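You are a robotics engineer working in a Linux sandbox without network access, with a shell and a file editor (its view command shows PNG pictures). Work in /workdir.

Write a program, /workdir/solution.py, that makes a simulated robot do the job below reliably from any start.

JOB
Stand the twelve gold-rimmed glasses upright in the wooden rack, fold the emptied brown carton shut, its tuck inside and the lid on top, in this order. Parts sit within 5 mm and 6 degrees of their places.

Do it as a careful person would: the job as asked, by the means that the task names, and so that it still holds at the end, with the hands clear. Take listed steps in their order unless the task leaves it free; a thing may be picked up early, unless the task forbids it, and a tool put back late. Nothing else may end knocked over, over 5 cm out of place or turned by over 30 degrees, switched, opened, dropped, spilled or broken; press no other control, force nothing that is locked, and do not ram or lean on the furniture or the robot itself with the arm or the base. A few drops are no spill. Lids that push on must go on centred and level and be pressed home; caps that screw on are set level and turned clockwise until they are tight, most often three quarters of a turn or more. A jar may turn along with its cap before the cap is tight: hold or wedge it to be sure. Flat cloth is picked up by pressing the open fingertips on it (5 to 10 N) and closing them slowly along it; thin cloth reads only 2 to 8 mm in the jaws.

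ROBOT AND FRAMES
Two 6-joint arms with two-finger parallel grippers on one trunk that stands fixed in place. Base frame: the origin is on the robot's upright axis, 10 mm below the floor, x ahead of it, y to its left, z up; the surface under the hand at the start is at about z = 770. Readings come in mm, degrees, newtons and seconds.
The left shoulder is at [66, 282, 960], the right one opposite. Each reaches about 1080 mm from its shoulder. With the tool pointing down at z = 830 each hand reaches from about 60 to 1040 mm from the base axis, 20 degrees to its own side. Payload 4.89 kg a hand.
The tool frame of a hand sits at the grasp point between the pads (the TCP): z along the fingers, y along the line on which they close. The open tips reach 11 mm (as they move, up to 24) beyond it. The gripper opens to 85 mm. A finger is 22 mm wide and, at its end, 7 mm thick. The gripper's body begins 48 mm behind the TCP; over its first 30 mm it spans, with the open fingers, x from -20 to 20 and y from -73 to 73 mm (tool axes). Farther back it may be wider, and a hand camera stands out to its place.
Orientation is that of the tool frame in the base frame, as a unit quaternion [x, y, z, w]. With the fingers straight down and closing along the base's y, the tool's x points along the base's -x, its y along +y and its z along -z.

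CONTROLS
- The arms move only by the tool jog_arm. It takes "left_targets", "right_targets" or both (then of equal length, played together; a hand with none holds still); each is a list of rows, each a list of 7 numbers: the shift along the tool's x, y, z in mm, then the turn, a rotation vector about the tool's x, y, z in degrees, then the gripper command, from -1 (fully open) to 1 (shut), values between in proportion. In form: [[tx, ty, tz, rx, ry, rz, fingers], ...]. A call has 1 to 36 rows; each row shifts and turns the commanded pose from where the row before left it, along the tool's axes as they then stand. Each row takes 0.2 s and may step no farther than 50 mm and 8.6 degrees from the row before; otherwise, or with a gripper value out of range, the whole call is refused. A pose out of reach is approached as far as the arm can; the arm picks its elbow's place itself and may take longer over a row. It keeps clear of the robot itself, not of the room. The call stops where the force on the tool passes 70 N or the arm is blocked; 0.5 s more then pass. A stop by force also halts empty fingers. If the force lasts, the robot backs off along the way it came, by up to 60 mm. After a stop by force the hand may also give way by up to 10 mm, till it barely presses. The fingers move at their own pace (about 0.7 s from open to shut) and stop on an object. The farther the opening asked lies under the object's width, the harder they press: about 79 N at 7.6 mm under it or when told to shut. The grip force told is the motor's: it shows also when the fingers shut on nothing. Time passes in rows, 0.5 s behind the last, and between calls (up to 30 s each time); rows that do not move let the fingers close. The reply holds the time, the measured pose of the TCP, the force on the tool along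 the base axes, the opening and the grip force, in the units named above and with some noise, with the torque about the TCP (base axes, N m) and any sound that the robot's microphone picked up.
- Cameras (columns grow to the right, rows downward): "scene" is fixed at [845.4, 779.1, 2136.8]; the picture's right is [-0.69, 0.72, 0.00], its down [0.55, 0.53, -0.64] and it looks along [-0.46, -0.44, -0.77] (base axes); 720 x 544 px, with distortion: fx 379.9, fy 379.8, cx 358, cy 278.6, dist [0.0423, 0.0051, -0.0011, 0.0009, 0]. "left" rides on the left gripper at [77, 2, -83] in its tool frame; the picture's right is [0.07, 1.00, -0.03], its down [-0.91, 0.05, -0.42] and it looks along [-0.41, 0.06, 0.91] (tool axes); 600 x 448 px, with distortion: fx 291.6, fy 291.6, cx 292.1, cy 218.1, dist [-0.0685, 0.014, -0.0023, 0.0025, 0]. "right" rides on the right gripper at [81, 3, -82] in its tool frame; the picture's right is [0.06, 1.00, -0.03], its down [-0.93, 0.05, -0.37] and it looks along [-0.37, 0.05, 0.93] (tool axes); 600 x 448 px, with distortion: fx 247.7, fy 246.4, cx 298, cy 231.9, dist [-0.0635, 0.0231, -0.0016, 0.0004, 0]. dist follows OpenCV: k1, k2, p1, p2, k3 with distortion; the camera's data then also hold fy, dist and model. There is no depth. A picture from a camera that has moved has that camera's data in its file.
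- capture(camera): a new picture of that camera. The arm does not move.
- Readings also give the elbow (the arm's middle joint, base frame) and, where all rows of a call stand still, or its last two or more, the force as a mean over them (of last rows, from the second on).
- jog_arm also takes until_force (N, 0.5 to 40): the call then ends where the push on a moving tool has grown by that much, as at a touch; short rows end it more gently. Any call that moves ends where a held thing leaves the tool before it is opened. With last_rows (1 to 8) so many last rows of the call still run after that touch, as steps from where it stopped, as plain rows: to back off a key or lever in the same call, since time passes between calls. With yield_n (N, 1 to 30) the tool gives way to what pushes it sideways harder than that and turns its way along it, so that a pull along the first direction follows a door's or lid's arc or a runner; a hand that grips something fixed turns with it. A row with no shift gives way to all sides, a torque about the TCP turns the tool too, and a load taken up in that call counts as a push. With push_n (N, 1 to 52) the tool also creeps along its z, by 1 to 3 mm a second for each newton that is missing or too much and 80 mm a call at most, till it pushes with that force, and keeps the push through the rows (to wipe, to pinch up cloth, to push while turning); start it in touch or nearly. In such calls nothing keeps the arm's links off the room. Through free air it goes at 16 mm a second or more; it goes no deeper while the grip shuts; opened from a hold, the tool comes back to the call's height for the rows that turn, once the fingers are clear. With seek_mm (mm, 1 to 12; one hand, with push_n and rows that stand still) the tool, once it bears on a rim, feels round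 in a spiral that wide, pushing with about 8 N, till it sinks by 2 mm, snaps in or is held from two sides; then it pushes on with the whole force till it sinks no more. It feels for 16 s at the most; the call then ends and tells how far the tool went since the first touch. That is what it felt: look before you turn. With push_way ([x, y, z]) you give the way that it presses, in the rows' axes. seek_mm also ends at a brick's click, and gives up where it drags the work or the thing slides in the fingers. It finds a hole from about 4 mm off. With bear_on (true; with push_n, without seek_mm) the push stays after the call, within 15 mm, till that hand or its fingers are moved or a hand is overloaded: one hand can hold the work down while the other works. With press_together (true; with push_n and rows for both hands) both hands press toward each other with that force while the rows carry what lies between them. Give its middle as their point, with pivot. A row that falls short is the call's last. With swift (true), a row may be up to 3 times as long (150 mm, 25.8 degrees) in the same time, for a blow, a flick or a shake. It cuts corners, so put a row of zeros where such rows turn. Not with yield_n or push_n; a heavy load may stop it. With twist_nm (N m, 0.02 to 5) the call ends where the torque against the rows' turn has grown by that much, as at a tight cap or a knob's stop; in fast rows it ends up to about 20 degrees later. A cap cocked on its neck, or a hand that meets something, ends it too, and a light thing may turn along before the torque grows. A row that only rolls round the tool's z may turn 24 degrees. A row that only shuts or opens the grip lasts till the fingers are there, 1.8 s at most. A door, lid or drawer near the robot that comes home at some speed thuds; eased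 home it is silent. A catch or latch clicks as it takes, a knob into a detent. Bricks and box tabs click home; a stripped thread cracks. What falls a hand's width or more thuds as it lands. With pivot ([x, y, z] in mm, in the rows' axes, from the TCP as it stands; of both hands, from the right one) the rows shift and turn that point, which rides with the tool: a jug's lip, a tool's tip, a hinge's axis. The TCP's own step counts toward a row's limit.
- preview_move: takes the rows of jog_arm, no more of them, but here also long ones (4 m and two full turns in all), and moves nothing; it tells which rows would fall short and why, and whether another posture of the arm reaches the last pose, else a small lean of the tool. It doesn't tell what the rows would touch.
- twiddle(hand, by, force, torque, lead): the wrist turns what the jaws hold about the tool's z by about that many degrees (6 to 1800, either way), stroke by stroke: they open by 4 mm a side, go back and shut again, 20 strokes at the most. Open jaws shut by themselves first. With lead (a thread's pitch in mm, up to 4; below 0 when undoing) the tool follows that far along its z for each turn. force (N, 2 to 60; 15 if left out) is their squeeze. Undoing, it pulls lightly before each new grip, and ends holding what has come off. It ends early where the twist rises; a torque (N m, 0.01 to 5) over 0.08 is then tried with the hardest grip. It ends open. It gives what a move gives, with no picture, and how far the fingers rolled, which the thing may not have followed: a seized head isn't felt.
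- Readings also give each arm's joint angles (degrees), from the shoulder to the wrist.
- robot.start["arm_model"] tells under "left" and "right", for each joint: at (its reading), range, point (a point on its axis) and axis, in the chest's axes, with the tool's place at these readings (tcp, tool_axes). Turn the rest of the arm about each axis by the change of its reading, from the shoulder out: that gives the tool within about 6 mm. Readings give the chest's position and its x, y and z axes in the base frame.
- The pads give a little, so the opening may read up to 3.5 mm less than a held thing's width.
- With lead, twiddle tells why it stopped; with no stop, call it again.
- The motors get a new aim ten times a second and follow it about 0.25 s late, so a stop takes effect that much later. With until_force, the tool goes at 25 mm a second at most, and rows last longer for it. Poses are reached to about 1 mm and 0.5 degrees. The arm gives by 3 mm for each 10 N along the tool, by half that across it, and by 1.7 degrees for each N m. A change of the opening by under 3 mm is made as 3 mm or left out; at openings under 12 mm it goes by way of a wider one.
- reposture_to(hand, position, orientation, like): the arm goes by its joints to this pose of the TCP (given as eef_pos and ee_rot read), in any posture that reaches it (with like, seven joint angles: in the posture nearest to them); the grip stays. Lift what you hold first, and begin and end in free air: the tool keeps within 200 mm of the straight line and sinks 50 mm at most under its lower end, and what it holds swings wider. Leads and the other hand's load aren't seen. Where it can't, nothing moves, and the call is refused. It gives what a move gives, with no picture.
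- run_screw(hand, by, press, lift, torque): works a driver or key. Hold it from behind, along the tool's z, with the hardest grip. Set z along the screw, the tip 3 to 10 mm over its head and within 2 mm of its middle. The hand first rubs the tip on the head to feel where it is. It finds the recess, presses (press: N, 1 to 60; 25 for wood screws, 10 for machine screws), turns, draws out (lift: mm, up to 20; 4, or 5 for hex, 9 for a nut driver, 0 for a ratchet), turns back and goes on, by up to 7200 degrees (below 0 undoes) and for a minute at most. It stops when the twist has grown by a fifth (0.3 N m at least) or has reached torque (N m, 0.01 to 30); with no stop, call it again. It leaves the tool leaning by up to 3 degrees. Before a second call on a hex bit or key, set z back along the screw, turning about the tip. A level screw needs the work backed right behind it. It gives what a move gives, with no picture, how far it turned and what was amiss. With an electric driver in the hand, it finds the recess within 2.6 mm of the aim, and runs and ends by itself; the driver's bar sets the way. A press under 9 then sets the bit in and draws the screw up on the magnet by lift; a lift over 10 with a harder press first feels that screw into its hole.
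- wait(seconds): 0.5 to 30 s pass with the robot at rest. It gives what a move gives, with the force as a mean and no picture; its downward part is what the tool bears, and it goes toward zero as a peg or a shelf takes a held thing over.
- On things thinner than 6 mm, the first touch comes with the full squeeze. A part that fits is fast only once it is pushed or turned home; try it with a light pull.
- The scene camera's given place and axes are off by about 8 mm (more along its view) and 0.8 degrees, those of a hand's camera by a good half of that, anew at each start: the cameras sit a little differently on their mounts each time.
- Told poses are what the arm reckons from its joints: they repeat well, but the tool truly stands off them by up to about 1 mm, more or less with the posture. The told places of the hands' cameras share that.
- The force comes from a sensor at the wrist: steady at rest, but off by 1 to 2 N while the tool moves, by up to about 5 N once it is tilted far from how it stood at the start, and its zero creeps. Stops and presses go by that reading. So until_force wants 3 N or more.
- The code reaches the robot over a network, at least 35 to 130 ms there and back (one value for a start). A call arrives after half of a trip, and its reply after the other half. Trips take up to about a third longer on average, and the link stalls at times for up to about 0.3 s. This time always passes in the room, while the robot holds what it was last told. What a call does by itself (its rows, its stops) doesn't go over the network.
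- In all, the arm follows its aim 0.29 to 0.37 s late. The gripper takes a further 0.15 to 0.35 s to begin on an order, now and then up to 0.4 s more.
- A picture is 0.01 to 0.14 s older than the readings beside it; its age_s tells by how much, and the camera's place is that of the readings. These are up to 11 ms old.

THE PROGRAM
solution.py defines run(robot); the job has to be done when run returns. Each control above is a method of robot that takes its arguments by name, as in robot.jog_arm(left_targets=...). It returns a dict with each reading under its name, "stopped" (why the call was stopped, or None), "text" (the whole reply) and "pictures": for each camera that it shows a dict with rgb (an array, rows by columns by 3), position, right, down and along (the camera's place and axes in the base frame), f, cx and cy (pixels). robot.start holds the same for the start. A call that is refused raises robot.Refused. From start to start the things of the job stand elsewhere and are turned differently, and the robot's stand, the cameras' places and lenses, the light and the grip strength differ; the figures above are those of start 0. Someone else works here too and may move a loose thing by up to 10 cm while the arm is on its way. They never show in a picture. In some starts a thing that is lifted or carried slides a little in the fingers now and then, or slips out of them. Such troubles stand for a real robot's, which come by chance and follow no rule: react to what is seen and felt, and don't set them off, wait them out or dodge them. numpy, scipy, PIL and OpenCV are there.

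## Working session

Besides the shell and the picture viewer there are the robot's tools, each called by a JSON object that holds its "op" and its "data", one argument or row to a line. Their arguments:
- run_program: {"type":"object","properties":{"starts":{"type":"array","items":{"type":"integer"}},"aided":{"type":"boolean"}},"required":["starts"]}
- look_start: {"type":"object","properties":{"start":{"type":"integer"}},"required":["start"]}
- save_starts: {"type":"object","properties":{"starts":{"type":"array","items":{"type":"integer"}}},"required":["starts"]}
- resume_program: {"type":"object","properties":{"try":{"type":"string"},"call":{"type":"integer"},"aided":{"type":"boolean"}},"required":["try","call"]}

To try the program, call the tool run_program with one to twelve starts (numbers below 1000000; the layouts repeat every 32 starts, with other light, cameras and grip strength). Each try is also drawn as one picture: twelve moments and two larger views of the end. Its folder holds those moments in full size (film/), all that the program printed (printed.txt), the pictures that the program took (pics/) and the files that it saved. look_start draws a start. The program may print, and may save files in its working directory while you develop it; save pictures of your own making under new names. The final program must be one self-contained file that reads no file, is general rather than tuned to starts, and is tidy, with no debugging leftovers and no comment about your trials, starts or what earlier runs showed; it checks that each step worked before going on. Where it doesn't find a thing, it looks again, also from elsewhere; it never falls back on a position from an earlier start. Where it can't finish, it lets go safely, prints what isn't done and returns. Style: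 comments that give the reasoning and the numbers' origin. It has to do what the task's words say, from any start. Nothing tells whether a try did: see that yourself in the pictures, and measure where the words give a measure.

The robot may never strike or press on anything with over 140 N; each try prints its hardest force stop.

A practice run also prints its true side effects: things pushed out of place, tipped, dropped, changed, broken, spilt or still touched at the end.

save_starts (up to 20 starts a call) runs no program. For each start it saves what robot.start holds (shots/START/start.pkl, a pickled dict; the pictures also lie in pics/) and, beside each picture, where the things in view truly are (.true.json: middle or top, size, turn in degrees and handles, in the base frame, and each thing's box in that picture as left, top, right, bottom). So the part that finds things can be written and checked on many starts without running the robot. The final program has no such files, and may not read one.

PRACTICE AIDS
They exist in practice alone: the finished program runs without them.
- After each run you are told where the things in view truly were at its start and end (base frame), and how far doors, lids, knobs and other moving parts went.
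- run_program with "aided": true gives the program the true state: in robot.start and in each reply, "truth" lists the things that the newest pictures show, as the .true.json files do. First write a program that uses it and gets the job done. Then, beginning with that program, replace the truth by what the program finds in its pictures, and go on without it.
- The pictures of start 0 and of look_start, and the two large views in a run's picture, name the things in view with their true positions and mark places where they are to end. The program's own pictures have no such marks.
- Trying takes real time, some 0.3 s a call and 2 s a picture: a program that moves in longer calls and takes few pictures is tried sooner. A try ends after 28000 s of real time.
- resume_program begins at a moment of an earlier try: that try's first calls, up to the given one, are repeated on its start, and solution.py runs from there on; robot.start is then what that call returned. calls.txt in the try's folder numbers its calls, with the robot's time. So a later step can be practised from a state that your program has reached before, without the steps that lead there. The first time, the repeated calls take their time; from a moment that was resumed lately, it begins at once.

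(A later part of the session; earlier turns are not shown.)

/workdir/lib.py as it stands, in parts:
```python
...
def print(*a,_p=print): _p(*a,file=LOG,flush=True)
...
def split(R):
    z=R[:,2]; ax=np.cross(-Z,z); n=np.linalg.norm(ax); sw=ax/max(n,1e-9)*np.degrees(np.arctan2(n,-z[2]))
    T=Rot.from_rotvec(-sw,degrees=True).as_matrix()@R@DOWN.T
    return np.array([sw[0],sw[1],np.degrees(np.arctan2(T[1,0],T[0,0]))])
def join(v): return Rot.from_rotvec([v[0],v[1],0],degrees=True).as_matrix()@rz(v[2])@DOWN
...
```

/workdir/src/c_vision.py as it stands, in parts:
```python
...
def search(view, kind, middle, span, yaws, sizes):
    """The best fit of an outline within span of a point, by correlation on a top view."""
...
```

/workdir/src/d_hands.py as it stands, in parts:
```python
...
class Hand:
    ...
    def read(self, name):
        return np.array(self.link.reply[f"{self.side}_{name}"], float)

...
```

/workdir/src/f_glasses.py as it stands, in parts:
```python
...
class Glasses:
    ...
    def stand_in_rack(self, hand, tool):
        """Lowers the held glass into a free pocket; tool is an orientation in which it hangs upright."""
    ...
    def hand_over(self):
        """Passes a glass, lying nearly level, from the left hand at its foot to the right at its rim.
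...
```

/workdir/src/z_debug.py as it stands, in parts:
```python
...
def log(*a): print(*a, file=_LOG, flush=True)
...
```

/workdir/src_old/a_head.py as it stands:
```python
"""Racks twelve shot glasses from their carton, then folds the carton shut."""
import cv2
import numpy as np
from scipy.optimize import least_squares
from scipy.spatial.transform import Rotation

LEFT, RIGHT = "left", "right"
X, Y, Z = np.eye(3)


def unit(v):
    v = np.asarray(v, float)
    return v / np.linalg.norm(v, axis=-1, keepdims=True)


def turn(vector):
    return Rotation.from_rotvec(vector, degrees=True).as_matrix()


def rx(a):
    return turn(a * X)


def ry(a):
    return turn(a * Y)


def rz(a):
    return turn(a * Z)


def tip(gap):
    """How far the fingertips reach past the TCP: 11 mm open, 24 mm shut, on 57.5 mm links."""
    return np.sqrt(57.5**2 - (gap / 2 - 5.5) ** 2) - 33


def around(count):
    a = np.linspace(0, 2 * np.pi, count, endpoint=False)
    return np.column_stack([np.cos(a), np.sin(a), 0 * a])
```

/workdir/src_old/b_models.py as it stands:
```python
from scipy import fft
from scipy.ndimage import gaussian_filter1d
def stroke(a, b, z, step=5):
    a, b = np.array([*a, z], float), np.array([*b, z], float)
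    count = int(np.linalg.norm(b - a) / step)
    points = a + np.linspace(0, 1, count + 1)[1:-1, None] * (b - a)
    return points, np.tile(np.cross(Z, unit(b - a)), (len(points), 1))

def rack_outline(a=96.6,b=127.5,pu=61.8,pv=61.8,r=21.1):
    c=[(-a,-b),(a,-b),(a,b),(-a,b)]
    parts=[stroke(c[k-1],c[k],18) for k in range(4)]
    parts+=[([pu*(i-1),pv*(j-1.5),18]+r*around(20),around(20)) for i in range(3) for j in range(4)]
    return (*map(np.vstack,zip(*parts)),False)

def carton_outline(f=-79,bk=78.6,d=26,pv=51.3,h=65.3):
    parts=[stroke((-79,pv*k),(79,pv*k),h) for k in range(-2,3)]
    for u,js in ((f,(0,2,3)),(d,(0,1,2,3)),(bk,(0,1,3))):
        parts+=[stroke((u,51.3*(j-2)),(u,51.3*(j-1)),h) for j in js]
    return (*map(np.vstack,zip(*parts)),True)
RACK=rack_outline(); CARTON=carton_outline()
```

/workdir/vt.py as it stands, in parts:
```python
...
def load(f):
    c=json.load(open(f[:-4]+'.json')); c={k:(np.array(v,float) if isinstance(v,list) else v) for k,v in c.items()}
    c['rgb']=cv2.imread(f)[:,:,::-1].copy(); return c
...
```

```bash
cd /workdir && for r in runs/084*/log.txt; do echo "$(echo $r | cut -d/ -f2): $(grep -E 'CAP.*(pin<|lid)' $r | grep -oE '(stuck|tflap)=[-0-9.]+' | tr '\n' ' ' | sed 's/stuck=/T/g; s/tflap=/F/g' | cut -c1-60) thuds $(grep -c thud $r)"; done
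cat > st.py <<'EOF'
# statistics of hand-overs and pocket touches
import re,sys,glob,numpy as np
np.set_printoptions(precision=1,suppress=True,linewidth=200)
num=lambda s:np.array(s.split(),float)
for f in sorted(sum((glob.glob(f'runs/{p}*/log.txt') for p in sys.argv[1:]),[])):
    out=[];L=[]
    for blk in open(f).read().split('\n== '):
        m=re.search(r'rim hand_over.* off \[(.*?)\] tilt \[(.*?)\]',blk)
        t=[num(x)[2]-10 for x in re.findall(r'feel<stand_in_rack.* e \[(.*?)\].*stopped',blk)]
        if m: out.append(' '.join('%.0f'%v for v in num(m[1]))+':'+','.join('%.1f'%v for v in t))
        elif t: L.append(','.join('%.1f'%v for v in t))
    print(f.split('/')[1][-7:],' | '.join(out),' IN',' '.join(L))
EOF
python3 st.py 081 084
```

```text
084_start66: T1.2 F90.4 T-7.9 F74.3 T-7.8 T-7.8 T-7.8 T-7.8 T-7.8 T-7.8 T thuds 2
084_start68: T2.0 F90.2 T-0.7 F83.4 T-0.7 T-0.7 T-0.7 T-0.7 T-0.7 T-0.7 T thuds 3
084_start70:  thuds 0
084_start73: T3.1 F90.9 T0.4 F84.0 T0.4 T0.4 T0.4 T0.4 T0.4 T0.4 T0.4 T0. thuds 3
084_start75: T0.6 F89.8 T-1.1 F87.1 T-1.0 T-1.0 T-1.0 T-1.0 T-1.0 T-1.0 T thuds 3
084_start77: T2.4 F90.9 T0.5 F87.9 T0.6 T0.6 T0.6 T0.6 T0.6 T0.6 T0.6 T0. thuds 4
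084_start79: T0.3 F90.3 T-2.1 F85.3 T-2.0 T-2.0 T-2.0 T-2.0 T-2.0 T-2.0 T thuds 3
084_start81: T0.7 F90.7 T-0.9 F88.1 T-0.9 T-0.9 T-0.9 T-0.9 T-0.8 T-0.8 T thuds 3
084_start83: T40.0  thuds 0
084_start94: T3.3 F91.5 T2.2 F86.9 T2.2 T2.2 T2.2 T2.2 T2.2 T2.2 T2.2 T2. thuds 3
start31 2 -2 2:0.2 | 3 -1 0:0.1 | 3 -1 -1:0.2 | 2 -2 1:0.1 | 4 -2 3:1.8 | 1 -1 0:2.4  IN 0.1 0.7 0.0 -0.1 0.8 0.1
start33 2 1 -2:0.6 | 1 1 -2:0.7 | 1 2 -1:0.5 | 1 2 -3:0.7 | 1 4 -4:1.6 | 1 4 -3:1.8  IN 0.1 0.1 0.0 0.1 0.2 0.3 0.4 -0.2
start40 1 -0 2:0.3 | 1 0 2:1.2 | 0 -1 4:1.1 | 1 -2 2:0.6 | 0 -1 1:1.3 | 0 -1 1:1.7  IN 0.7 0.3 0.9 0.5 2.2 1.0 1.5 0.4
start50 0 2 -2:1.7 | 1 4 -1:1.4 | 1 2 -0:0.8 | 1 2 2:1.4 | -1 4 -2:2.9 | -1 3 -2:2.0  IN 0.1 0.3 0.2 0.2 0.2 -0.1 0.7 2.6
start59 1 -2 3:0.6 | -0 1 2:0.8 | 0 5 -3:0.8 | 0 -1 5:0.7 | 0 1 2:1.6 | 0 -0 4:2.4  IN 0.9 2.0 0.8 1.8 0.3 0.8 1.2 0.3
_start9 -4 1 1:1.4 | -3 -6 8:1.4 | -3 -2 4:0.6 | -2 -7 11:0.9 | -0 1 -0:1.7 | -1 -5 6:1.8  IN 0.1 0.0 0.1 0.1 0.1 0.2
start66 1 4 -4:0.4 | 1 4 -4:0.5 | 1 5 -5:0.8 | 1 5 -4:0.8 | 0 6 -6:1.4 | -0 6 -4:1.9  IN 0.8 0.1 0.1 0.8 0.2 0.3 2.6 0.4
start68 0 3 -2:0.7 | 1 5 -2:1.8 | -0 4 -1:1.2 | -1 4 -3:1.3 | 0 5 -5:2.7 | -1 4 -2:1.6  IN 0.4 0.0 0.1 0.5 0.1 0.4 0.9 0.4
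start70 -0 1 -4:0.1 | -0 1 -2:0.1 | 1 3 -1:0.8 | 1 2 -4:0.7 | -0 3 -2:2.2  IN 0.0 0.0 0.4 0.1 0.1 0.0
start73 -1 -2 3:0.1 | 0 0 1:-0.1 | 0 2 -1:-0.1 | 1 1 -0:0.0 | 1 1 2:1.6 | 1 -5 7:1.7  IN 0.3 0.2 0.0 0.1 0.1 0.2 0.2 -0.2
start75 0 1 1:1.6 | 2 -3 7:0.7 | 3 -4 8:1.4 | 3 -5 7:1.4 | 4 -4 7:1.8 | 2 1 -1:2.3  IN 0.3 0.1 0.1 0.0 0.1 0.1 0.6 0.0
start77 -1 8 -9:1.7 | 0 -0 0:1.5 | -1 5 -3:1.7 | 2 -7 9:1.0 | -2 3 -2:3.6 | -1 5 -3:3.8  IN 0.0 0.0 -0.2 0.1 -0.2 0.1 0.0 -0.4
start79 2 -5 5:-0.1 | 2 -4 7:0.2 | 3 -4 5:1.0 | 3 -7 8:-0.1 | 2 -3 4:1.9 | 3 -1 2:1.0  IN 0.6 1.6 0.9 0.8 0.4 1.2 0.8 0.2
start81 1 -2 0:-0.3 | 1 -4 3:0.7 | 1 -2 0:-0.1 | 1 -4 2:-0.3 | -0 -2 3:1.4 | 1 -3 2:0.8  IN 0.3 1.4 0.6 0.5 1.3 0.4 1.1 0.4
start83 -4 3 -5:-3.9 | -1 2 -3:0.6 | -4 2 -4:1.7 | -5 4 -4:4.9,4.5  IN 0.3 0.1 0.3 0.1 1.3 0.8
start94 -3 1 0:0.6 | -2 -6 7:0.7 | -1 -5 8:0.8 | -2 0 1:0.8 | -1 -3 7:1.6 | -3 3 -1:2.8  IN 0.5 0.0 0.3 0.3 0.3 0.0 0.1 -0.3
```

```bash
cd /workdir && grep -E "  glass|REACH|^==|^!!" runs/084_start70/log.txt | tail -28 | sed -E 's/  */ /g' | cut -c1-170; grep -n "CAP.*look_for" runs/084_start70/log.txt | head -4 | cut -c1-160
```

```text
!! TROUBLE rack_upturned Trouble('stopped in row 11 (left hand): the held thing left the tool; the commanded pose is now the measured one')
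== recover () after call 265
 glass n4 [832. 242.8 795.5] [ 98.3 -10.9 14.6] q0.10 true (70, 87)
 glass n8 [767.1 299. 821.3] [99.8 -6.5 -2.4] q0.03 true (113, 87)
 glass n12 [958.7 171.6 764.2] [-82.4 9.9 -55.8] q0.05 true (154, 87)
 glass n4 [ 713.1 -189.2 767. ] [-95. -20.2 -23.6] q0.04 true (85, 0)
 glass n8 [ 720.6 -192. 760.9] [-94.4 -29.5 14.7] q0.02 true (87, 0)
 glass n12 [ 720.6 -192.2 760.8] [-94.1 -31. 13.7] q0.02 true (88, 0)
 glass n4 [653.4 417.3 775.7] [ -9.4 -91.7 -38.7] q0.15 true (248, 87)
 glass n8 [713.9 198.9 768.1] [-99.8 6.7 1.1] q0.02 true (111, 0)
 glass n12 [817.1 232.9 833.7] [ 2. -99.9 -4.8] q0.02 true (102, 87)
 glass n4 [ 673.3 -129.5 795.5] [ 20.9 -16. -96.5] q0.14 true (58, 0)
 glass n8 [ 673.1 -129.5 797.3] [ 20.9 -16.6 -96.4] q0.05 true (58, 0)
 glass n12 [ 720.6 -190. 765.7] [97.3 22.9 -3.3] q0.03 true (84, 0)
 glass n4 [629. 148.3 762.1] [-97. 6.8 23.5] q0.12 true (95, 0)
 glass n8 [402.5 339.2 753.1] [-95.4 -2.3 29.7] q-0.07 true (359, 0)
c397 l t904 look<look_for_one<recover [311. 351.2 977.5] e [ -0.6 -22.8 0.8] F [-1.6 0.4 0.1] gap 0.0 REACH
!! TROUBLE recover Trouble('a pose was out of reach')
== recover () after call 397
c398 l t905 free<free_hands<recover [309.1 351. 982.3] e [-190.9 51. -17.7] F [-0.9 -0.3 0.3] gap 0.0 REACH
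c400 l t908 free<free_hands<recover [309.1 351. 982.1] e [-190.9 51. -17.9] F [-1.3 0.2 0.4] gap 0.0 REACH
!! TROUBLE recover Trouble('a pose was out of reach')
== recover () after call 400
c401 l t908 free<free_hands<recover [309.1 351. 982.1] e [-190.9 51. -17.9] F [-1.6 0.6 0.4] gap 0.0 REACH
c403 l t912 free<free_hands<recover [309.1 351. 982.1] e [-190.9 51. -17.9] F [-1.4 0.2 0.5] gap 0.0 REACH
!! TROUBLE recover Trouble('a pose was out of reach')
c404 l t913 free<free_hands<give_up [309.1 351. 982.1] e [-190.9 51. -17.9] F [-1.4 0.1 0.7] gap 0.0 REACH
c406 l t916 free<free_hands<give_up [309.1 351. 982.1] e [-190.9 51. -17.9] F [-1.1 0.4 0.5] gap 0.0 REACH
424:c278 CAP 58 left look<look_for_one<recover C[771,271,786]-94/0 bwall=90.0 clid=62.2
426:c280 CAP 59 left look<look_for_one<recover C[771,271,786]-94/0 fwall=90.0 bwall=90.0
428:c282 CAP 60 left look<look_for_one<recover C[771,271,786]-94/0 bwall=90.0 fwall=90.0
430:c284 CAP 61 left look<look_for_one<recover C[771,271,786]-94/0
```

```bash
cd /workdir && python3 dv.py 0.8 2 084_start70 58 59 60 61; python3 - <<'EOF'
import pickle
d=pickle.load(open('/workdir/runs/084_start70/cap058_left.pkl','rb'))
print([(t['centre'],t['tilt']) for t in d['truth'] if 'shot' in t['name'] and t['tilt']>5])
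import glob
f=sorted(glob.glob('/workdir/runs/084_start70/cap*'))[-1]; d=pickle.load(open(f,'rb')); print(f,{k:v for k,v in d['last'].items() if k.startswith('left')})
EOF
grep -E "^c39[0-7]" runs/084_start70/log.txt | sed -E 's/  */ /g' | cut -c1-120
```

```text
[([871.0, 298.0, 776.0], 87)]
/workdir/runs/084_start70/cap115_left.pkl {'left_eef_pos': [311.1, 308.0, 977.4], 'left_ee_rot': [-0.168, 0.962, 0.037, 0.213], 'left_force': [-1.1, 1.2, 0.5], 'left_torque': [-0.17, -0.14, -0.07], 'left_finger_gap': 0.0, 'left_grasp_force': 28.0, 'left_joint angles': [4.6, -45.9, 0.0, 150.4, 127.3, 100.1, 22.4], 'left_elbow': [-245.1, 436.9, 1256.1], "left joints allow a turn about the tool's z of": [190.0, -150.0], 'left_mean force': [-2.45, -1.56, 1.06]}
c390 CAP 112 left look<look_for_one<recover C[771,271,786]-94/0 fwall=90.0 tflap=89.1
c391 l t891 look<look_for_one<recover [558.7 80.3 976.3] e [-0.3 -0.3 -0.4] F [-0.5 1.4 -0.2] gap 0.0 
c392 CAP 113 left look<look_for_one<recover C[771,271,786]-94/0 stuck=40.2 tflap=89.1
c393 l t899 look<look_for_one<recover [398.8 334.6 999.7] e [-0.3 0. 0.2] F [-0.1 -0.7 0.6] gap 0.0 
c394 CAP 114 left look<look_for_one<recover C[771,271,786]-94/0 stuck=40.2 tflap=89.1
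c395 l t902 look<look_for_one<recover [311.1 308. 977.4] e [0.6 0.6 0.7] F [-1.1 1.2 0.5] gap 0.0 
c396 CAP 115 left look<look_for_one<recover C[771,271,786]-94/0 stuck=40.2 tflap=89.1
c397 l t904 look<look_for_one<recover [311. 351.2 977.5] e [ -0.6 -22.8 0.8] F [-1.6 0.4 0.1] gap 0.0 REACH
```

View /workdir/v/a.png

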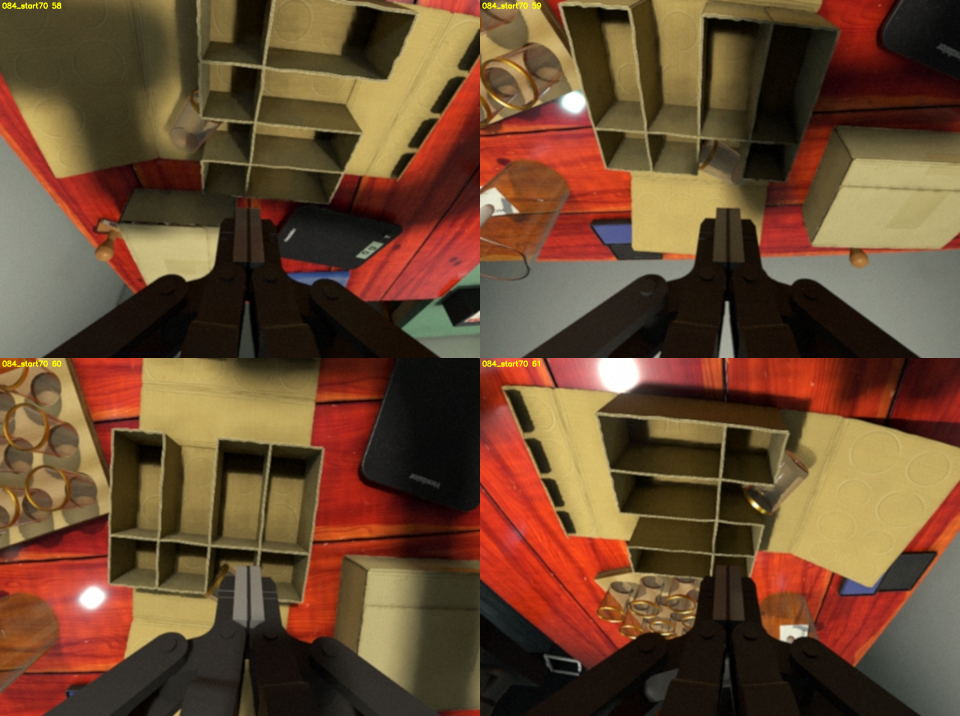

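```bash
cd /workdir && grep -h thud runs/084_start{66,68,77}/log.txt | sed -E 's/  */ /g' | cut -c1-110; cat t36.py; cat x2.py
```

```text
c309 r t682 bear_down<press<fold_flap<fold<work [568.3 141.6 848.9] e [ 0.3 1.4 -4.2] F [-1.3 0.8 15.8] gap 0.
c314 l t708 bear_down<press<fold_lid<fold<work [723.7 265.8 912.9] e [108.2 -5.8 52.9] F [1.2 0. 0.2] gap 0.0 
c325 r t720 bear_down<press<fold_flap<fold<work [557.5 215.9 857.3] e [ 0.4 0.6 -4. ] F [-2.9 -0.5 15. ] gap 0
c330 l t746 bear_down<press<fold_lid<fold<work [695.1 357.4 919.3] e [107.8 6.8 51. ] F [ 0.1 0.3 -0.2] gap 0.
c332 l t756 bear_down<press<fold_lid<fold<work [586.9 350.8 865.1] e [-0.4 0.2 -3.2] F [-1.4 -0.6 15. ] gap 0.
c307 r t722 bear_down<press<fold_flap<fold<work [497.8 129. 871.9] e [-28.7 -5.9 12.5] F [-2.8 -0.2 -0.3] gap 
c309 r t732 bear_down<press<fold_flap<fold<work [526.6 135.6 854.8] e [ 0.1 0.7 -4.6] F [-3.9 -0.5 15.8] gap 0
c315 l t765 bear_down<press<fold_lid<fold<work [533.9 267.1 866.5] e [ 0.8 -0.4 0.3] F [ 0.8 -0.1 1.2] gap 0.0
c316 l t767 bear_down<press<fold_lid<fold<work [533.5 267.1 863.8] e [ 0.4 -0.4 -2.4] F [-2. -2.9 14.2] gap 0.
# replays the stray search on logged rounds
from dv import *
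for r in sys.argv[1:]:
    s=open(f'runs/{r}/log.txt').read()
    for part in s.split('DROP ')[1:]:
        n=[int(l.split()[2]) for l in part.split('\n') if 'CAP' in l and 'look_for' in l][:8]
        if not n: continue
        vs=[cap(r,i) for i in n]; v=vs[0]; known=pickle.load(open(glob.glob(f'runs/{r}/cap{n[0]:03d}_*')[0],'rb'))['known']
        e,ax=vs[1].frame(); area=e+310*ax@unit([0,-.22,1]); steps=np.arange(-140,141,5)
        table=(at_height(area,v.carton.place[2])+steps[:,None,None]*X+steps[:,None]*Y).reshape(-1,3)
        g=np.vstack([table]+[table[t.covers(table)]*[1,1,0]+t.at((t.top-k)*Z)*Z for t,k in ((v.rack,3),(v.carton,3),(v.carton,15))])
        G=[];o=''
        for m in (4,8):
            t0=time.time(); p,q=find_glass(vs[:m],g,known,v.rack.size,G); G=[p]
            o+=f" q{q:.2f} {min((round(np.linalg.norm(t['centre']-p[:3])),t['tilt']) for w in vs for t in w.truth if 'shot' in t['name'])} {np.degrees(np.arccos(p[5])):.0f} {time.time()-t0:.0f}s"
        print(r,part[:5].strip(),o,flush=True)
# artificial drops
_rng=np.random.default_rng(); _K={'n':0}
def _drop(h,tag):
    h.go(); free=h.load.free; g=h.gap; h.grip(free); h.grip(g); log('DROP',tag); raise Trouble('test drop '+tag)
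_h0=Glasses.hand_over
def _h(self):
    L,R,s=self.left,self.right,self.scene
    k=len(self.upturned)
    if k in _K: return _h0(self)
    _K[k]=1; u=_rng.uniform
    if k==5: L.by([u(-8,8),u(-8,8),0]); _drop(L,'cell')
    if k==4: L.over([520,60,0],s.table+140); L.to([480,60,s.table+130],oriented(u(-30,0),u(-20,20),u(-90,90))); _drop(L,'table')
    if k==3: _h0(self); R.to(at_height(s.rack.at([u(-120,0),u(-90,0),0]),self.clear()),rz(45)@ry(-20)@DOWN); _drop(R,'rack')
    if k==2: L.by(rz(s.carton.yaw)@[u(-180,-60),u(-60,0),0]); _drop(L,'flap')
    return _h0(self)
Glasses.hand_over=_h
```

```bash
cd /workdir && ls && wc -l src/* && cat src/a_head.py src/b_models.py
```

```text
build.py
dev.py
dv.py
e1.py
e10.py
e11.py
e12.py
e13.py
e14.py
e15.py
e16.py
e17.py
e18.py
e19.py
e2.py
e20.py
e21.py
e22.py
e23.py
e24.py
e25.py
e26.py
e27.py
e28.py
e29.py
e3.py
e30.py
e31.py
e32.py
e33.py
e34.py
e35.py
e36.py
e37.py
e38.py
e39.py
e4.py
e40.py
e5.py
e6.py
e7.py
e8.py
e8b.py
e9.py
ed.py
fallback0.py
gl.sh
hd.py
hp.py
kin.py
l2.sh
lg.sh
lib.py
mc.py
off.py
p1.txt
pics
pre.py
runs
shots
solution.py
src
src_070
src_old
st.py
start0
summ.py
t1.py
t10.py
t11.py
t12.py
t13.py
t14.py
t15.py
t16.py
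t17.py
t18.py
t19.py
t2.py
t20.py
t21.py
t3.py
t30.py
t31.py
t32.py
t33.py
t34.py
t35.py
t36.py
t37.py
t38.py
t4.py
t5.py
t6.py
t7.py
t8.py
t9.py
tl.sh
tr.sh
up.py
v
vt.py
x1.py
x2.py
   75 src/a_head.py
   95 src/b_models.py
  272 src/c_vision.py
  194 src/d_hands.py
  104 src/e_scene.py
  281 src/f_glasses.py
  131 src/g_carton.py
  250 src/h_job.py
   72 src/z_debug.py
 1474 total
"""Stands twelve shot glasses from their carton in the rack, then folds the carton shut.

1. The hand cameras find rack and carton by their outlines; several views give their size, the
   table's height and how each camera sits on its mount.
2. The left hand racks the upright glasses, holding them from inside. It hands the upturned ones
   to the right hand, which turns them over.
3. Both hands fold the carton: front wall and flap with the tuck inside, then the lid on top.
4. The card has no catch and springs open when let go, so the rack is stood on the lid as a weight.

Units are mm, degrees and newtons. A thing's own axes are u (away from the robot), v (to the left)
and w (up from what it stands on). Its measures are those at size 1, taken from camera views and by
touch; the size that is found, the same for all three kinds of things, scales them.
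"""
import contextlib
import copy
import itertools
import re

import cv2
import numpy as np
from scipy import fft
from scipy.ndimage import gaussian_filter1d
from scipy.optimize import least_squares
from scipy.spatial.distance import cdist
from scipy.spatial.transform import Rotation

X, Y, Z = np.eye(3)
DOWN = np.diag([-1.0, 1, -1])  # Fingers down, closing along the base's y.
TABLE = 770  # As told, to within 2 cm: it only starts the search.


class Trouble(Exception):
    """A step has not worked."""


def unit(v):
    v = np.asarray(v, float)
    return v / np.linalg.norm(v, axis=-1, keepdims=True)


def apart(a, b):
    """The distance between two points, seen from above."""
    return np.hypot(a[0] - b[0], a[1] - b[1])


def at_height(point, z):
    return np.array([point[0], point[1], z])


def turn(vector):
    return Rotation.from_rotvec(vector, degrees=True).as_matrix()


def rx(angle):
    return turn(angle * X)


def ry(angle):
    return turn(angle * Y)


def rz(angle):
    return turn(angle * Z)


def around(count, axis=Z):
    """Points on the unit circle round an axis."""
    first = unit(np.cross(axis, [0.8, 0.36, 0.48]))  # Any direction along which no axis lies.
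    a = np.linspace(0, 2 * np.pi, count, endpoint=False)[:, None]
    return np.cos(a) * first + np.sin(a) * np.cross(axis, first)


def tip(gap):
    """How far the fingertips reach past the TCP: 11 mm open, 24 mm shut, on 57.5 mm links."""
    return np.sqrt(57.5**2 - (gap / 2 - 5.5) ** 2) - 33
# ---------------------------------------------------------------------------------- the things

SEATS = list(itertools.product(range(3), range(4)))  # Row and column of a cell or a pocket.
GLASS_HEIGHT, GLASS_RIM, GLASS_FOOT = 63.3, 45.8, 39.0  # The foot's width is taken 11 mm up.
RACK_HALF, RACK_TOP, POCKET_DEPTH = (96.6, 127.5), 18.0, 10.0
CARTON_HALF, CARTON_TOP, CELL_WIDTH = (81.5, 103.6), 65.3, 51.3
FRONT_WALL, FLAP, BACK_WALL, LID = 66.0, 53.0, 68.0, 124.0  # From crease to crease.
FLAP_TOP, LID_TOP = 69.0, 71.0  # Heights when shut.


def pocket(seat):
    """The middle of a pocket's mouth, in the rack's axes."""
    return np.array([61.8 * (seat[0] - 1), 61.8 * (seat[1] - 1.5), RACK_TOP])


def cell(seat):
    """The top of a glass in a cell, in the carton's axes; it is level with the dividers."""
    return np.array([52.8 * (seat[0] - 1), CELL_WIDTH * (seat[1] - 1.5), CARTON_TOP])


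def glass_outline():
    """Points on the foot's edge, the rim and both sides of a glass seen along y, and short strokes along them."""
    foot, rim = np.array([18.5, 0, -31]), np.array([22.7, 0, 31])
    circles = np.array([rz(angle) @ end for end in (foot, rim) for angle in range(15, 360, 30)])
    side, rise = np.linspace(foot, rim, 9)[1::2], np.tile((rim - foot) / 4, (4, 1))
    return (np.vstack([circles, side, side @ rz(180)]),
            np.vstack([np.radians(30) * np.cross(Z, circles), rise, rise @ rz(180)]))


GLASS_POINTS, GLASS_STROKES = glass_outline()


def stroke(start, end, height):
    """Points 5 mm apart on a level line, and their normals, to the left of it."""
    a, b = np.array([*start, height], float), np.array([*end, height], float)
    points = np.linspace(a, b, int(np.linalg.norm(b - a) / 5) + 1)[1:-1]
    return points, np.tile(np.cross(Z, unit(b - a)), (len(points), 1))


class Thing:
    """Something that stands level and is known by the outline of its top."""

    def __init__(self, place, yaw, size):
        self.place, self.yaw, self.size = np.array(place, float), yaw, size

    def at(self, local):
        return self.place + self.size * np.asarray(local, float) @ rz(self.yaw).T

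    def local(self, point):
        return (point - self.place) @ rz(self.yaw) / self.size

    def corners(self):
        return self.at([[i * self.half[0], j * self.half[1], 0] for i in (-1, 1) for j in (-1, 1)])

    def covers(self, points):
        return np.all(np.abs(self.local(points)[..., :2]) < self.half, -1)

    def edges(self):
        return self.at(self.points), self.normals @ rz(self.yaw).T


def rectangle(half, height):
    """Four strokes with their normals inward."""
    corners = np.array([(-1, -1), (1, -1), (1, 1), (-1, 1)]) * half
    return [stroke(corners[k - 1], corners[k], height) for k in range(4)]


def rack_outline():
    """The board's edge and the pockets' mouths; the normals point to the paler side, the board."""
    mouths = [(pocket(seat) + 21.1 * around(20), around(20)) for seat in SEATS]
    return map(np.vstack, zip(*rectangle(RACK_HALF, RACK_TOP), *mouths))


def carton_outline():
    """The pale cut edges of walls and dividers. Rows 0 and 1 have no divider between them."""
    parts = [stroke((-79, CELL_WIDTH * k), (79, CELL_WIDTH * k), CARTON_TOP) for k in range(-2, 3)]
    for u, columns in ((-79, (0, 2, 3)), (26, (0, 1, 2, 3)), (78.6, (0, 1, 3))):
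        parts += [stroke((u, CELL_WIDTH * (j - 2)), (u, CELL_WIDTH * (j - 1)), CARTON_TOP) for j in columns]
    return map(np.vstack, zip(*parts))


class Rack(Thing):
    name, half, top, ridged = "rack", RACK_HALF, RACK_TOP, False
    points, normals = rack_outline()


class Carton(Thing):
    name, half, top, ridged = "carton", CARTON_HALF, CARTON_TOP, True
    points, normals = carton_outline()


class ShutCarton(Thing):
    name, half, top, ridged = "shut carton", CARTON_HALF, (FLAP_TOP + LID_TOP) / 2, False
    points, normals = map(np.vstack, zip(*rectangle(half, top)))
    front = normals[:, 0] > 0.5
```

```bash
cd /workdir && cat src/c_vision.py
```

```text
# -------------------------------------------------------------------------------------- seeing

PLAIN = 0.65  # A rim scores above this; card, wood and a glass's foot stay below.
LIKE = 0.2  # A glass's outline scores above this in eight views; chance edges stay below.


class View:
    """A hand camera's picture, with the pose and opening of that hand."""

    def __init__(self, picture, mount, place, tool, gap):
        self.picture, self.mount, self.place, self.tool, self.gap = picture, mount, place, tool, gap
        self.rgb = rgb = picture["rgb"].astype(np.float32)
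        # Differences of logarithms don't depend on the light. Board and card hold more blue than
        # the stained table. Gold has less blue to its green than they have, and less red than the table.
        self.pale = np.log(rgb @ np.float32([0, 0.4, 0.6]) + 10)
        self.gold = np.log(cv2.GaussianBlur(rgb, None, 0.7) + 8) @ np.float32([[-0.1, -1.8], [1, 1.8], [-0.9, 0]])

    def frame(self):
        """The camera's place and axes, put right by the mount's shift and turn."""
        told = np.column_stack([self.picture[k] for k in ("right", "down", "along")])
        return self.picture["position"] + told @ self.mount[:3], told @ turn(self.mount[3:])

    def project(self, points):
        eye, axes = self.frame()
        lens = self.picture
        ray = (points - eye) @ axes
        x, y = np.moveaxis(np.clip(ray[..., :2] / np.maximum(ray[..., 2:], 1), -1.6, 1.6), -1, 0)
        k1, k2, p1, p2, k3 = lens["dist"]
        r = x * x + y * y
        radial = 1 + r * (k1 + r * (k2 + r * k3))
        column = lens["f"] * (x * radial + 2 * p1 * x * y + p2 * (r + 2 * x * x)) + lens["cx"]
        row = lens["fy"] * (y * radial + 2 * p2 * x * y + p1 * (r + 2 * y * y)) + lens["cy"]
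        return np.stack([column, row], -1)

    def sample(self, image, points):
        return pick(image, self.project(points).reshape(len(points), -1, 2)).reshape(points.shape[:-1])

    def sees(self, points):
        """Which points lie in the picture and not behind this hand's fingers."""
        pixels = self.project(points)
        eye, axes = self.frame()
        seen = np.all((pixels > 5) & (pixels < np.array(self.pale.shape[::-1]) - 6), -1)
        seen &= unit(points - eye) @ axes[:, 2] > 0.55
        a, b = (eye - self.place) @ self.tool, (points - self.place) @ self.tool
        for x in (-12, 0, 12):  # Three slices of the 22 mm fingers, whose links spread 35 mm back.
            t = (a[0] - x) / np.maximum(a[0] - b[..., 0], 1e-6)
            side = np.abs(a[1] + t * (b[..., 1] - a[1])) - self.gap / 2
            back = tip(self.gap) - a[2] - t * (b[..., 2] - a[2])
            spread = 0.7 * np.maximum(back - 35, 0)
            seen &= ~((t < 1) & (back > -3) & (side > -3 - spread) & (side < 17 + spread))
        return seen


def pick(image, pixels):
    return cv2.remap(image, pixels.astype(np.float32), None, cv2.INTER_LINEAR, borderMode=cv2.BORDER_REPLICATE)


def solve(residuals, guess):
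    """Least squares that pay little heed to residuals well over 0.7 pixels."""
    return guess + least_squares(lambda step: residuals(guess + step), np.zeros(len(guess)),
                                 loss="cauchy", f_scale=0.7, ftol=1e-5).x


def search(view, kind, middle, span, yaws, sizes):
    """The best fit of an outline within span of a point, by correlation on a top view."""
    pitch = 1.6  # About one pixel from 45 cm.
    count = cv2.getOptimalDFTSize(int(2 * span / pitch))
    steps = (np.arange(count) - count // 2) * pitch
    grid = middle + steps[:, None, None] * X + steps[:, None] * Y + np.mean(sizes) * kind.top * Z
    gx, gy = np.gradient(cv2.GaussianBlur(view.sample(view.pale, grid), None, 0.8))
    if kind.ridged:  # A ridge has no sense, so its direction is counted twice round.
        (xx, xy), (_, yy) = np.gradient(gx), np.gradient(gy)
        field = (yy - xx - 2j * xy) * (xx + yy < 0)
    else:
        field = gx + 1j * gy
    field = field * view.sees(grid) / (np.abs(field) + 0.04)  # Direction counts, strength hardly.
    soften = np.exp(-2 * (np.pi * 0.8 * np.fft.fftfreq(count)) ** 2)
    spectrum = fft.fft2(field.astype(np.complex64)) * np.outer(soften, soften).astype(np.float32)
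    best, found = -np.inf, None
    for size, yaw in itertools.product(sizes, yaws):
        i, j = np.round(size * kind.points @ rz(yaw).T[:, :2] / pitch).astype(int).T
        pattern = np.zeros((count, count), np.complex64)
        pattern[i, j] = (kind.normals @ rz(yaw).T @ [1, 1j, 0]) ** (2 if kind.ridged else 1)
        score = fft.ifft2(spectrum * fft.fft2(pattern).conj()).real
        peak = np.unravel_index(score.argmax(), score.shape)
        if score[peak] > best:
            best, found = score[peak], kind(at_height(grid[peak], middle[2]), yaw, size)
    return found


def match(view, thing, reach):
    """The outline points with an edge within reach: their numbers, its pixels and its normals."""
    points, normals = thing.edges()
    offsets = np.arange(-reach - 4, reach + 4.01, 0.25)
    strips = (points[:, None, None] + offsets[:, None, None] * normals[:, None, None]
              + np.array([-1.5, 0, 1.5])[:, None] * np.cross(Z, normals)[:, None, None])
    profile = gaussian_filter1d(view.sample(view.pale, strips).mean(2), 3, axis=1)

    def shifted(mm):
        return np.roll(profile, -int(4 * mm), 1)[:, 16:-16]

    if thing.ridged:
        strength = shifted(0) - (shifted(-2.5) + shifted(2.5)) / 2
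    else:  # In logarithms a blurred step would seem to lie toward its dark side.
        profile = np.exp(profile - profile.mean(1, keepdims=True))
        strength = shifted(1) - shifted(-1)
    peak = strength.argmax(1)
    clear = (strength.max(1) > 0.05) & (peak > 0) & (peak < strength.shape[1] - 1)
    found = np.flatnonzero(view.sees(points) & clear)
    hits = points[found] + offsets[16 + peak[found], None] * normals[found]
    pixels = view.project(hits)
    along = unit(view.project(hits + np.cross(Z, normals[found])) - pixels)
    return found, pixels, along[:, ::-1] * [1, -1]


def misfit(view, thing, matched):
    found, pixels, across = matched
    return np.sum((view.project(thing.at(thing.points[found])) - pixels) * across, 1)


def agreement(view, thing, part=True, reach=1.5):
    """The share of the outline in view, or of a part of it, that the picture bears out."""
    seen = view.sees(thing.edges()[0]) & part
    return seen[match(view, thing, reach)[0]].sum() / max(seen.sum(), 10)


def refine(view, thing, free_size=False):
    """Fits a thing's place and turn to the edges near it; returns how well it then agrees."""
    for reach in (4, 2.5, 1.5):
        matched = match(view, thing, reach)
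        if len(matched[0]) < 30:
            return 0.0

        def residuals(v):
            thing.place[:2], thing.yaw = v[:2], v[2]
            if free_size:
                thing.size = v[3] / 100
            return misfit(view, thing, matched)

        residuals(solve(residuals, [*thing.place[:2], thing.yaw, 100 * thing.size][:3 + free_size]))
    return agreement(view, thing)


def adjust(sightings, rack, carton, mounts):
    """Fits both things, the table's height and the cameras' mounts to many views at once.

    Returns the median misfit in pixels. The mounts are told to about 5 mm and 0.6 degrees.
    """
    def residuals(v):
        rack.place[:2], rack.yaw, carton.place[:2], carton.yaw = v[:2], v[2], v[3:5], v[5]
        rack.place[2] = carton.place[2] = v[6]
        rack.size = carton.size = v[7] / 100
        mounts[0][:], mounts[1][:] = v[8:14], v[14:]
        return np.concatenate([misfit(*s) for s in sightings] + [v[8:] / np.tile([5, 5, 8, 0.6, 0.6, 0.6], 2)])

    v = np.r_[rack.place[:2], rack.yaw, carton.place[:2], carton.yaw, rack.place[2], 100 * rack.size,
              mounts[0], mounts[1]]
    for _ in range(3):
        v = solve(residuals, v)
        error = np.median(np.abs(residuals(v)))
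        sightings = [(view, thing, match(view, thing, 2)) for view, thing, _ in sightings]
    return error


def rim_pixels(view, centre, axis, size):
    """Where the middle of a rim's gold band shows, its normals there, and which parts are in view."""
    circle = around(48, axis)
    facing = circle @ unit(view.frame()[0] - centre)  # The band shows deeper outside than inside.
    pixels = view.project(centre + size * (22.15 * circle - (1.5 + 0.4 * facing[:, None]) * axis))
    along = unit(np.roll(pixels, 1, 0) - np.roll(pixels, -1, 0))
    return pixels, along[:, ::-1] * [1, -1], view.sees(centre + 22 * size * circle)


def find_rim(view, centre, size, spread, axis=Z, held=False):
    """A gold rim within spread of a point: its middle, its axis, and how plain it is (up to 1).

    A glass that stands can only shift on its ground; one that is held may be off by some 5 mm and
    8 degrees every way.
    """
    if view.sees(centre + 22 * size * around(48, axis)).sum() < 12:
        return centre, axis, 0.0
    eye, axes = view.frame()
    play = np.diag([5.0, 5, 5, 8, 8, 8]) if held else 10 * np.eye(2, 6)
    per_mm = view.picture["f"] / ((centre - eye) @ axes[:, 2])
    gold = cv2.GaussianBlur(view.gold, None, 0.6 * per_mm)

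    def contrast(pixels, across):
        """How much more golden a ring is than both its sides; the first index runs round it."""
        a, b = (gaussian_filter1d(pick(gold, pixels) - pick(gold, pixels + mm * per_mm * across),
                                  1.5, axis=0, mode="wrap").max(-1) for mm in (-3.5, 3.5))
        return 0.9 * np.minimum(a, b) + 0.1 * np.maximum(a, b)

    def ring(v):
        v = v @ play
        return rim_pixels(view, centre + v[:3], turn(v[3:]) @ axis, size)

    def plainness(pixels, across, seen):
        return seen @ np.clip(contrast(pixels, across[:, None]) / 0.15, -1, 1) / max(seen.sum(), 12)

    v = np.zeros(len(play))
    pixels, across, seen = ring(v)
    shifts = np.mgrid[-spread:spread + 1, -spread:spread + 1].reshape(2, -1).T
    shifts = shifts[np.linalg.norm(shifts, axis=1) <= spread] @ (axes.T if held else np.eye(3))[:2]
    moved = pixels[:, None] + view.project(centre + shifts) - view.project(centre)
    centre = centre + shifts[plainness(moved, across, seen).argmax()]
    for reach in (3, 2):
        pixels, across, seen = ring(v)
        offsets = np.arange(-reach, reach + 0.1, 0.2) * per_mm
        strength = contrast(pixels[:, None] + offsets[:, None] * across[:, None], across[:, None])
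        hits = pixels + offsets[strength.argmax(1), None] * across
        weight = seen * np.clip(strength.max(1) / 0.1, 0, 1) / per_mm * 1.5
        v = solve(lambda v: np.r_[weight * np.sum((ring(v)[0] - hits) * across, 1), 0.7 * v], v)
    pixels, across, seen = ring(v)
    v = v @ play
    return centre + v[:3], turn(v[3:]) @ axis, plainness(pixels[:, None], across, seen)[0]


def edge_field(view):
    """Each pixel's edge direction, counted twice round; a step of some 3 % in any colour counts in full."""
    down, right = np.gradient(np.log(cv2.GaussianBlur(view.rgb, None, 0.8) + 50), axis=(0, 1))
    field = np.dstack([np.sum(down**2 - right**2, 2), np.sum(-2 * right * down, 2)])
    return field / (np.sum(right**2 + down**2, 2, keepdims=True) + 0.01**2)


def likeness(fields, poses, size):
    """How well and how evenly edges follow a glass's outline, for rows of its middle and axis."""
    middles, axes = poses[:, :3], poses[:, 3:]
    support, weights = [], []
    for view, field in fields:
        across = unit(np.cross(axes, middles - view.frame()[0]))
        frames = size * np.stack([across, np.cross(axes, across), axes], 1)
        pixels = view.project(middles[:, None] + GLASS_POINTS @ frames)
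        along = (view.project(middles[:, None] + (GLASS_POINTS + GLASS_STROKES) @ frames) - pixels) @ [1, 1j]
        edge = pick(field, pixels) @ [1, 1j] * np.exp(-2j * np.angle(along))
        support.append(edge.real - 0.7 * np.abs(edge.imag))
        weights.append(np.abs(along) * (view.sees(middles)[:, None] + 1e-6))
    seen = np.sum(np.sum(weights, 2) > 1, 0) / len(fields)
    mean = np.average(support, (0, 2), weights)
    spread = np.sqrt(np.average((support - mean[:, None]) ** 2, (0, 2), weights))
    return mean * np.minimum(seen / 0.75, 1) - 0.3 * spread


def find_glass(views, grounds, others, size, guesses):
    """The likeliest glass on any of some points, clear of the others' middles: its pose and likeness.

    Only an upright glass shows its gold well, so this goes by the outline. Poses some 15 degrees
    apart are tried on the blurred edges of the last four views. The best of them, and the guesses
    given, are then improved on all views by ever smaller steps in all directions.
    """
    coarse, fine = ([(view, cv2.GaussianBlur(edge_field(view), None, blur)) for view in views] for blur in (2.2, 1))

    def rate(poses, fields):
        return likeness(fields, poses, size) - (cdist(poses[:, :3], others).min(1) < 36 * size)

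    axes = [rz(heading) @ ry(tilt) @ Z for tilt, headings in (
        (0, [0]), (180, [0]), (25, range(0, 360, 45)), (60, range(0, 360, 20)), (90, range(0, 180, 12)))
        for heading in headings]
    batches = [np.hstack(np.broadcast_arrays(grounds + size * (20.6 + 11 * abs(axis[2])) * Z, axis)) for axis in axes]
    poses = np.vstack(batches)[np.argsort(-np.concatenate([rate(batch, coarse[-4:]) for batch in batches]))]
    for _ in range(16):
        guesses = guesses + [poses[0], poses[0] * np.repeat([1, -1], 3)]  # Blurred, rim and foot look alike.
        poses = poses[(cdist(poses[:, :3], poses[:1, :3])[:, 0] > 15) | (np.abs(poses[:, 3:] @ poses[0, 3:]) < 0.8)]
    steps = np.random.default_rng(0).normal(size=(16, 100, 6)) * np.repeat([1, 0.035], 3)
    results = []
    for best in guesses:
        for mm, step in zip(np.geomspace(5, 0.3, 16), steps):
            tries = np.vstack([best, best + mm * step])
            tries[:, 3:] = unit(tries[:, 3:])
            scores = rate(tries, coarse if mm > 2 else fine)
            best = tries[scores.argmax()]
        results.append((best, scores.max()))
    return max(results, key=lambda result: result[1])
```

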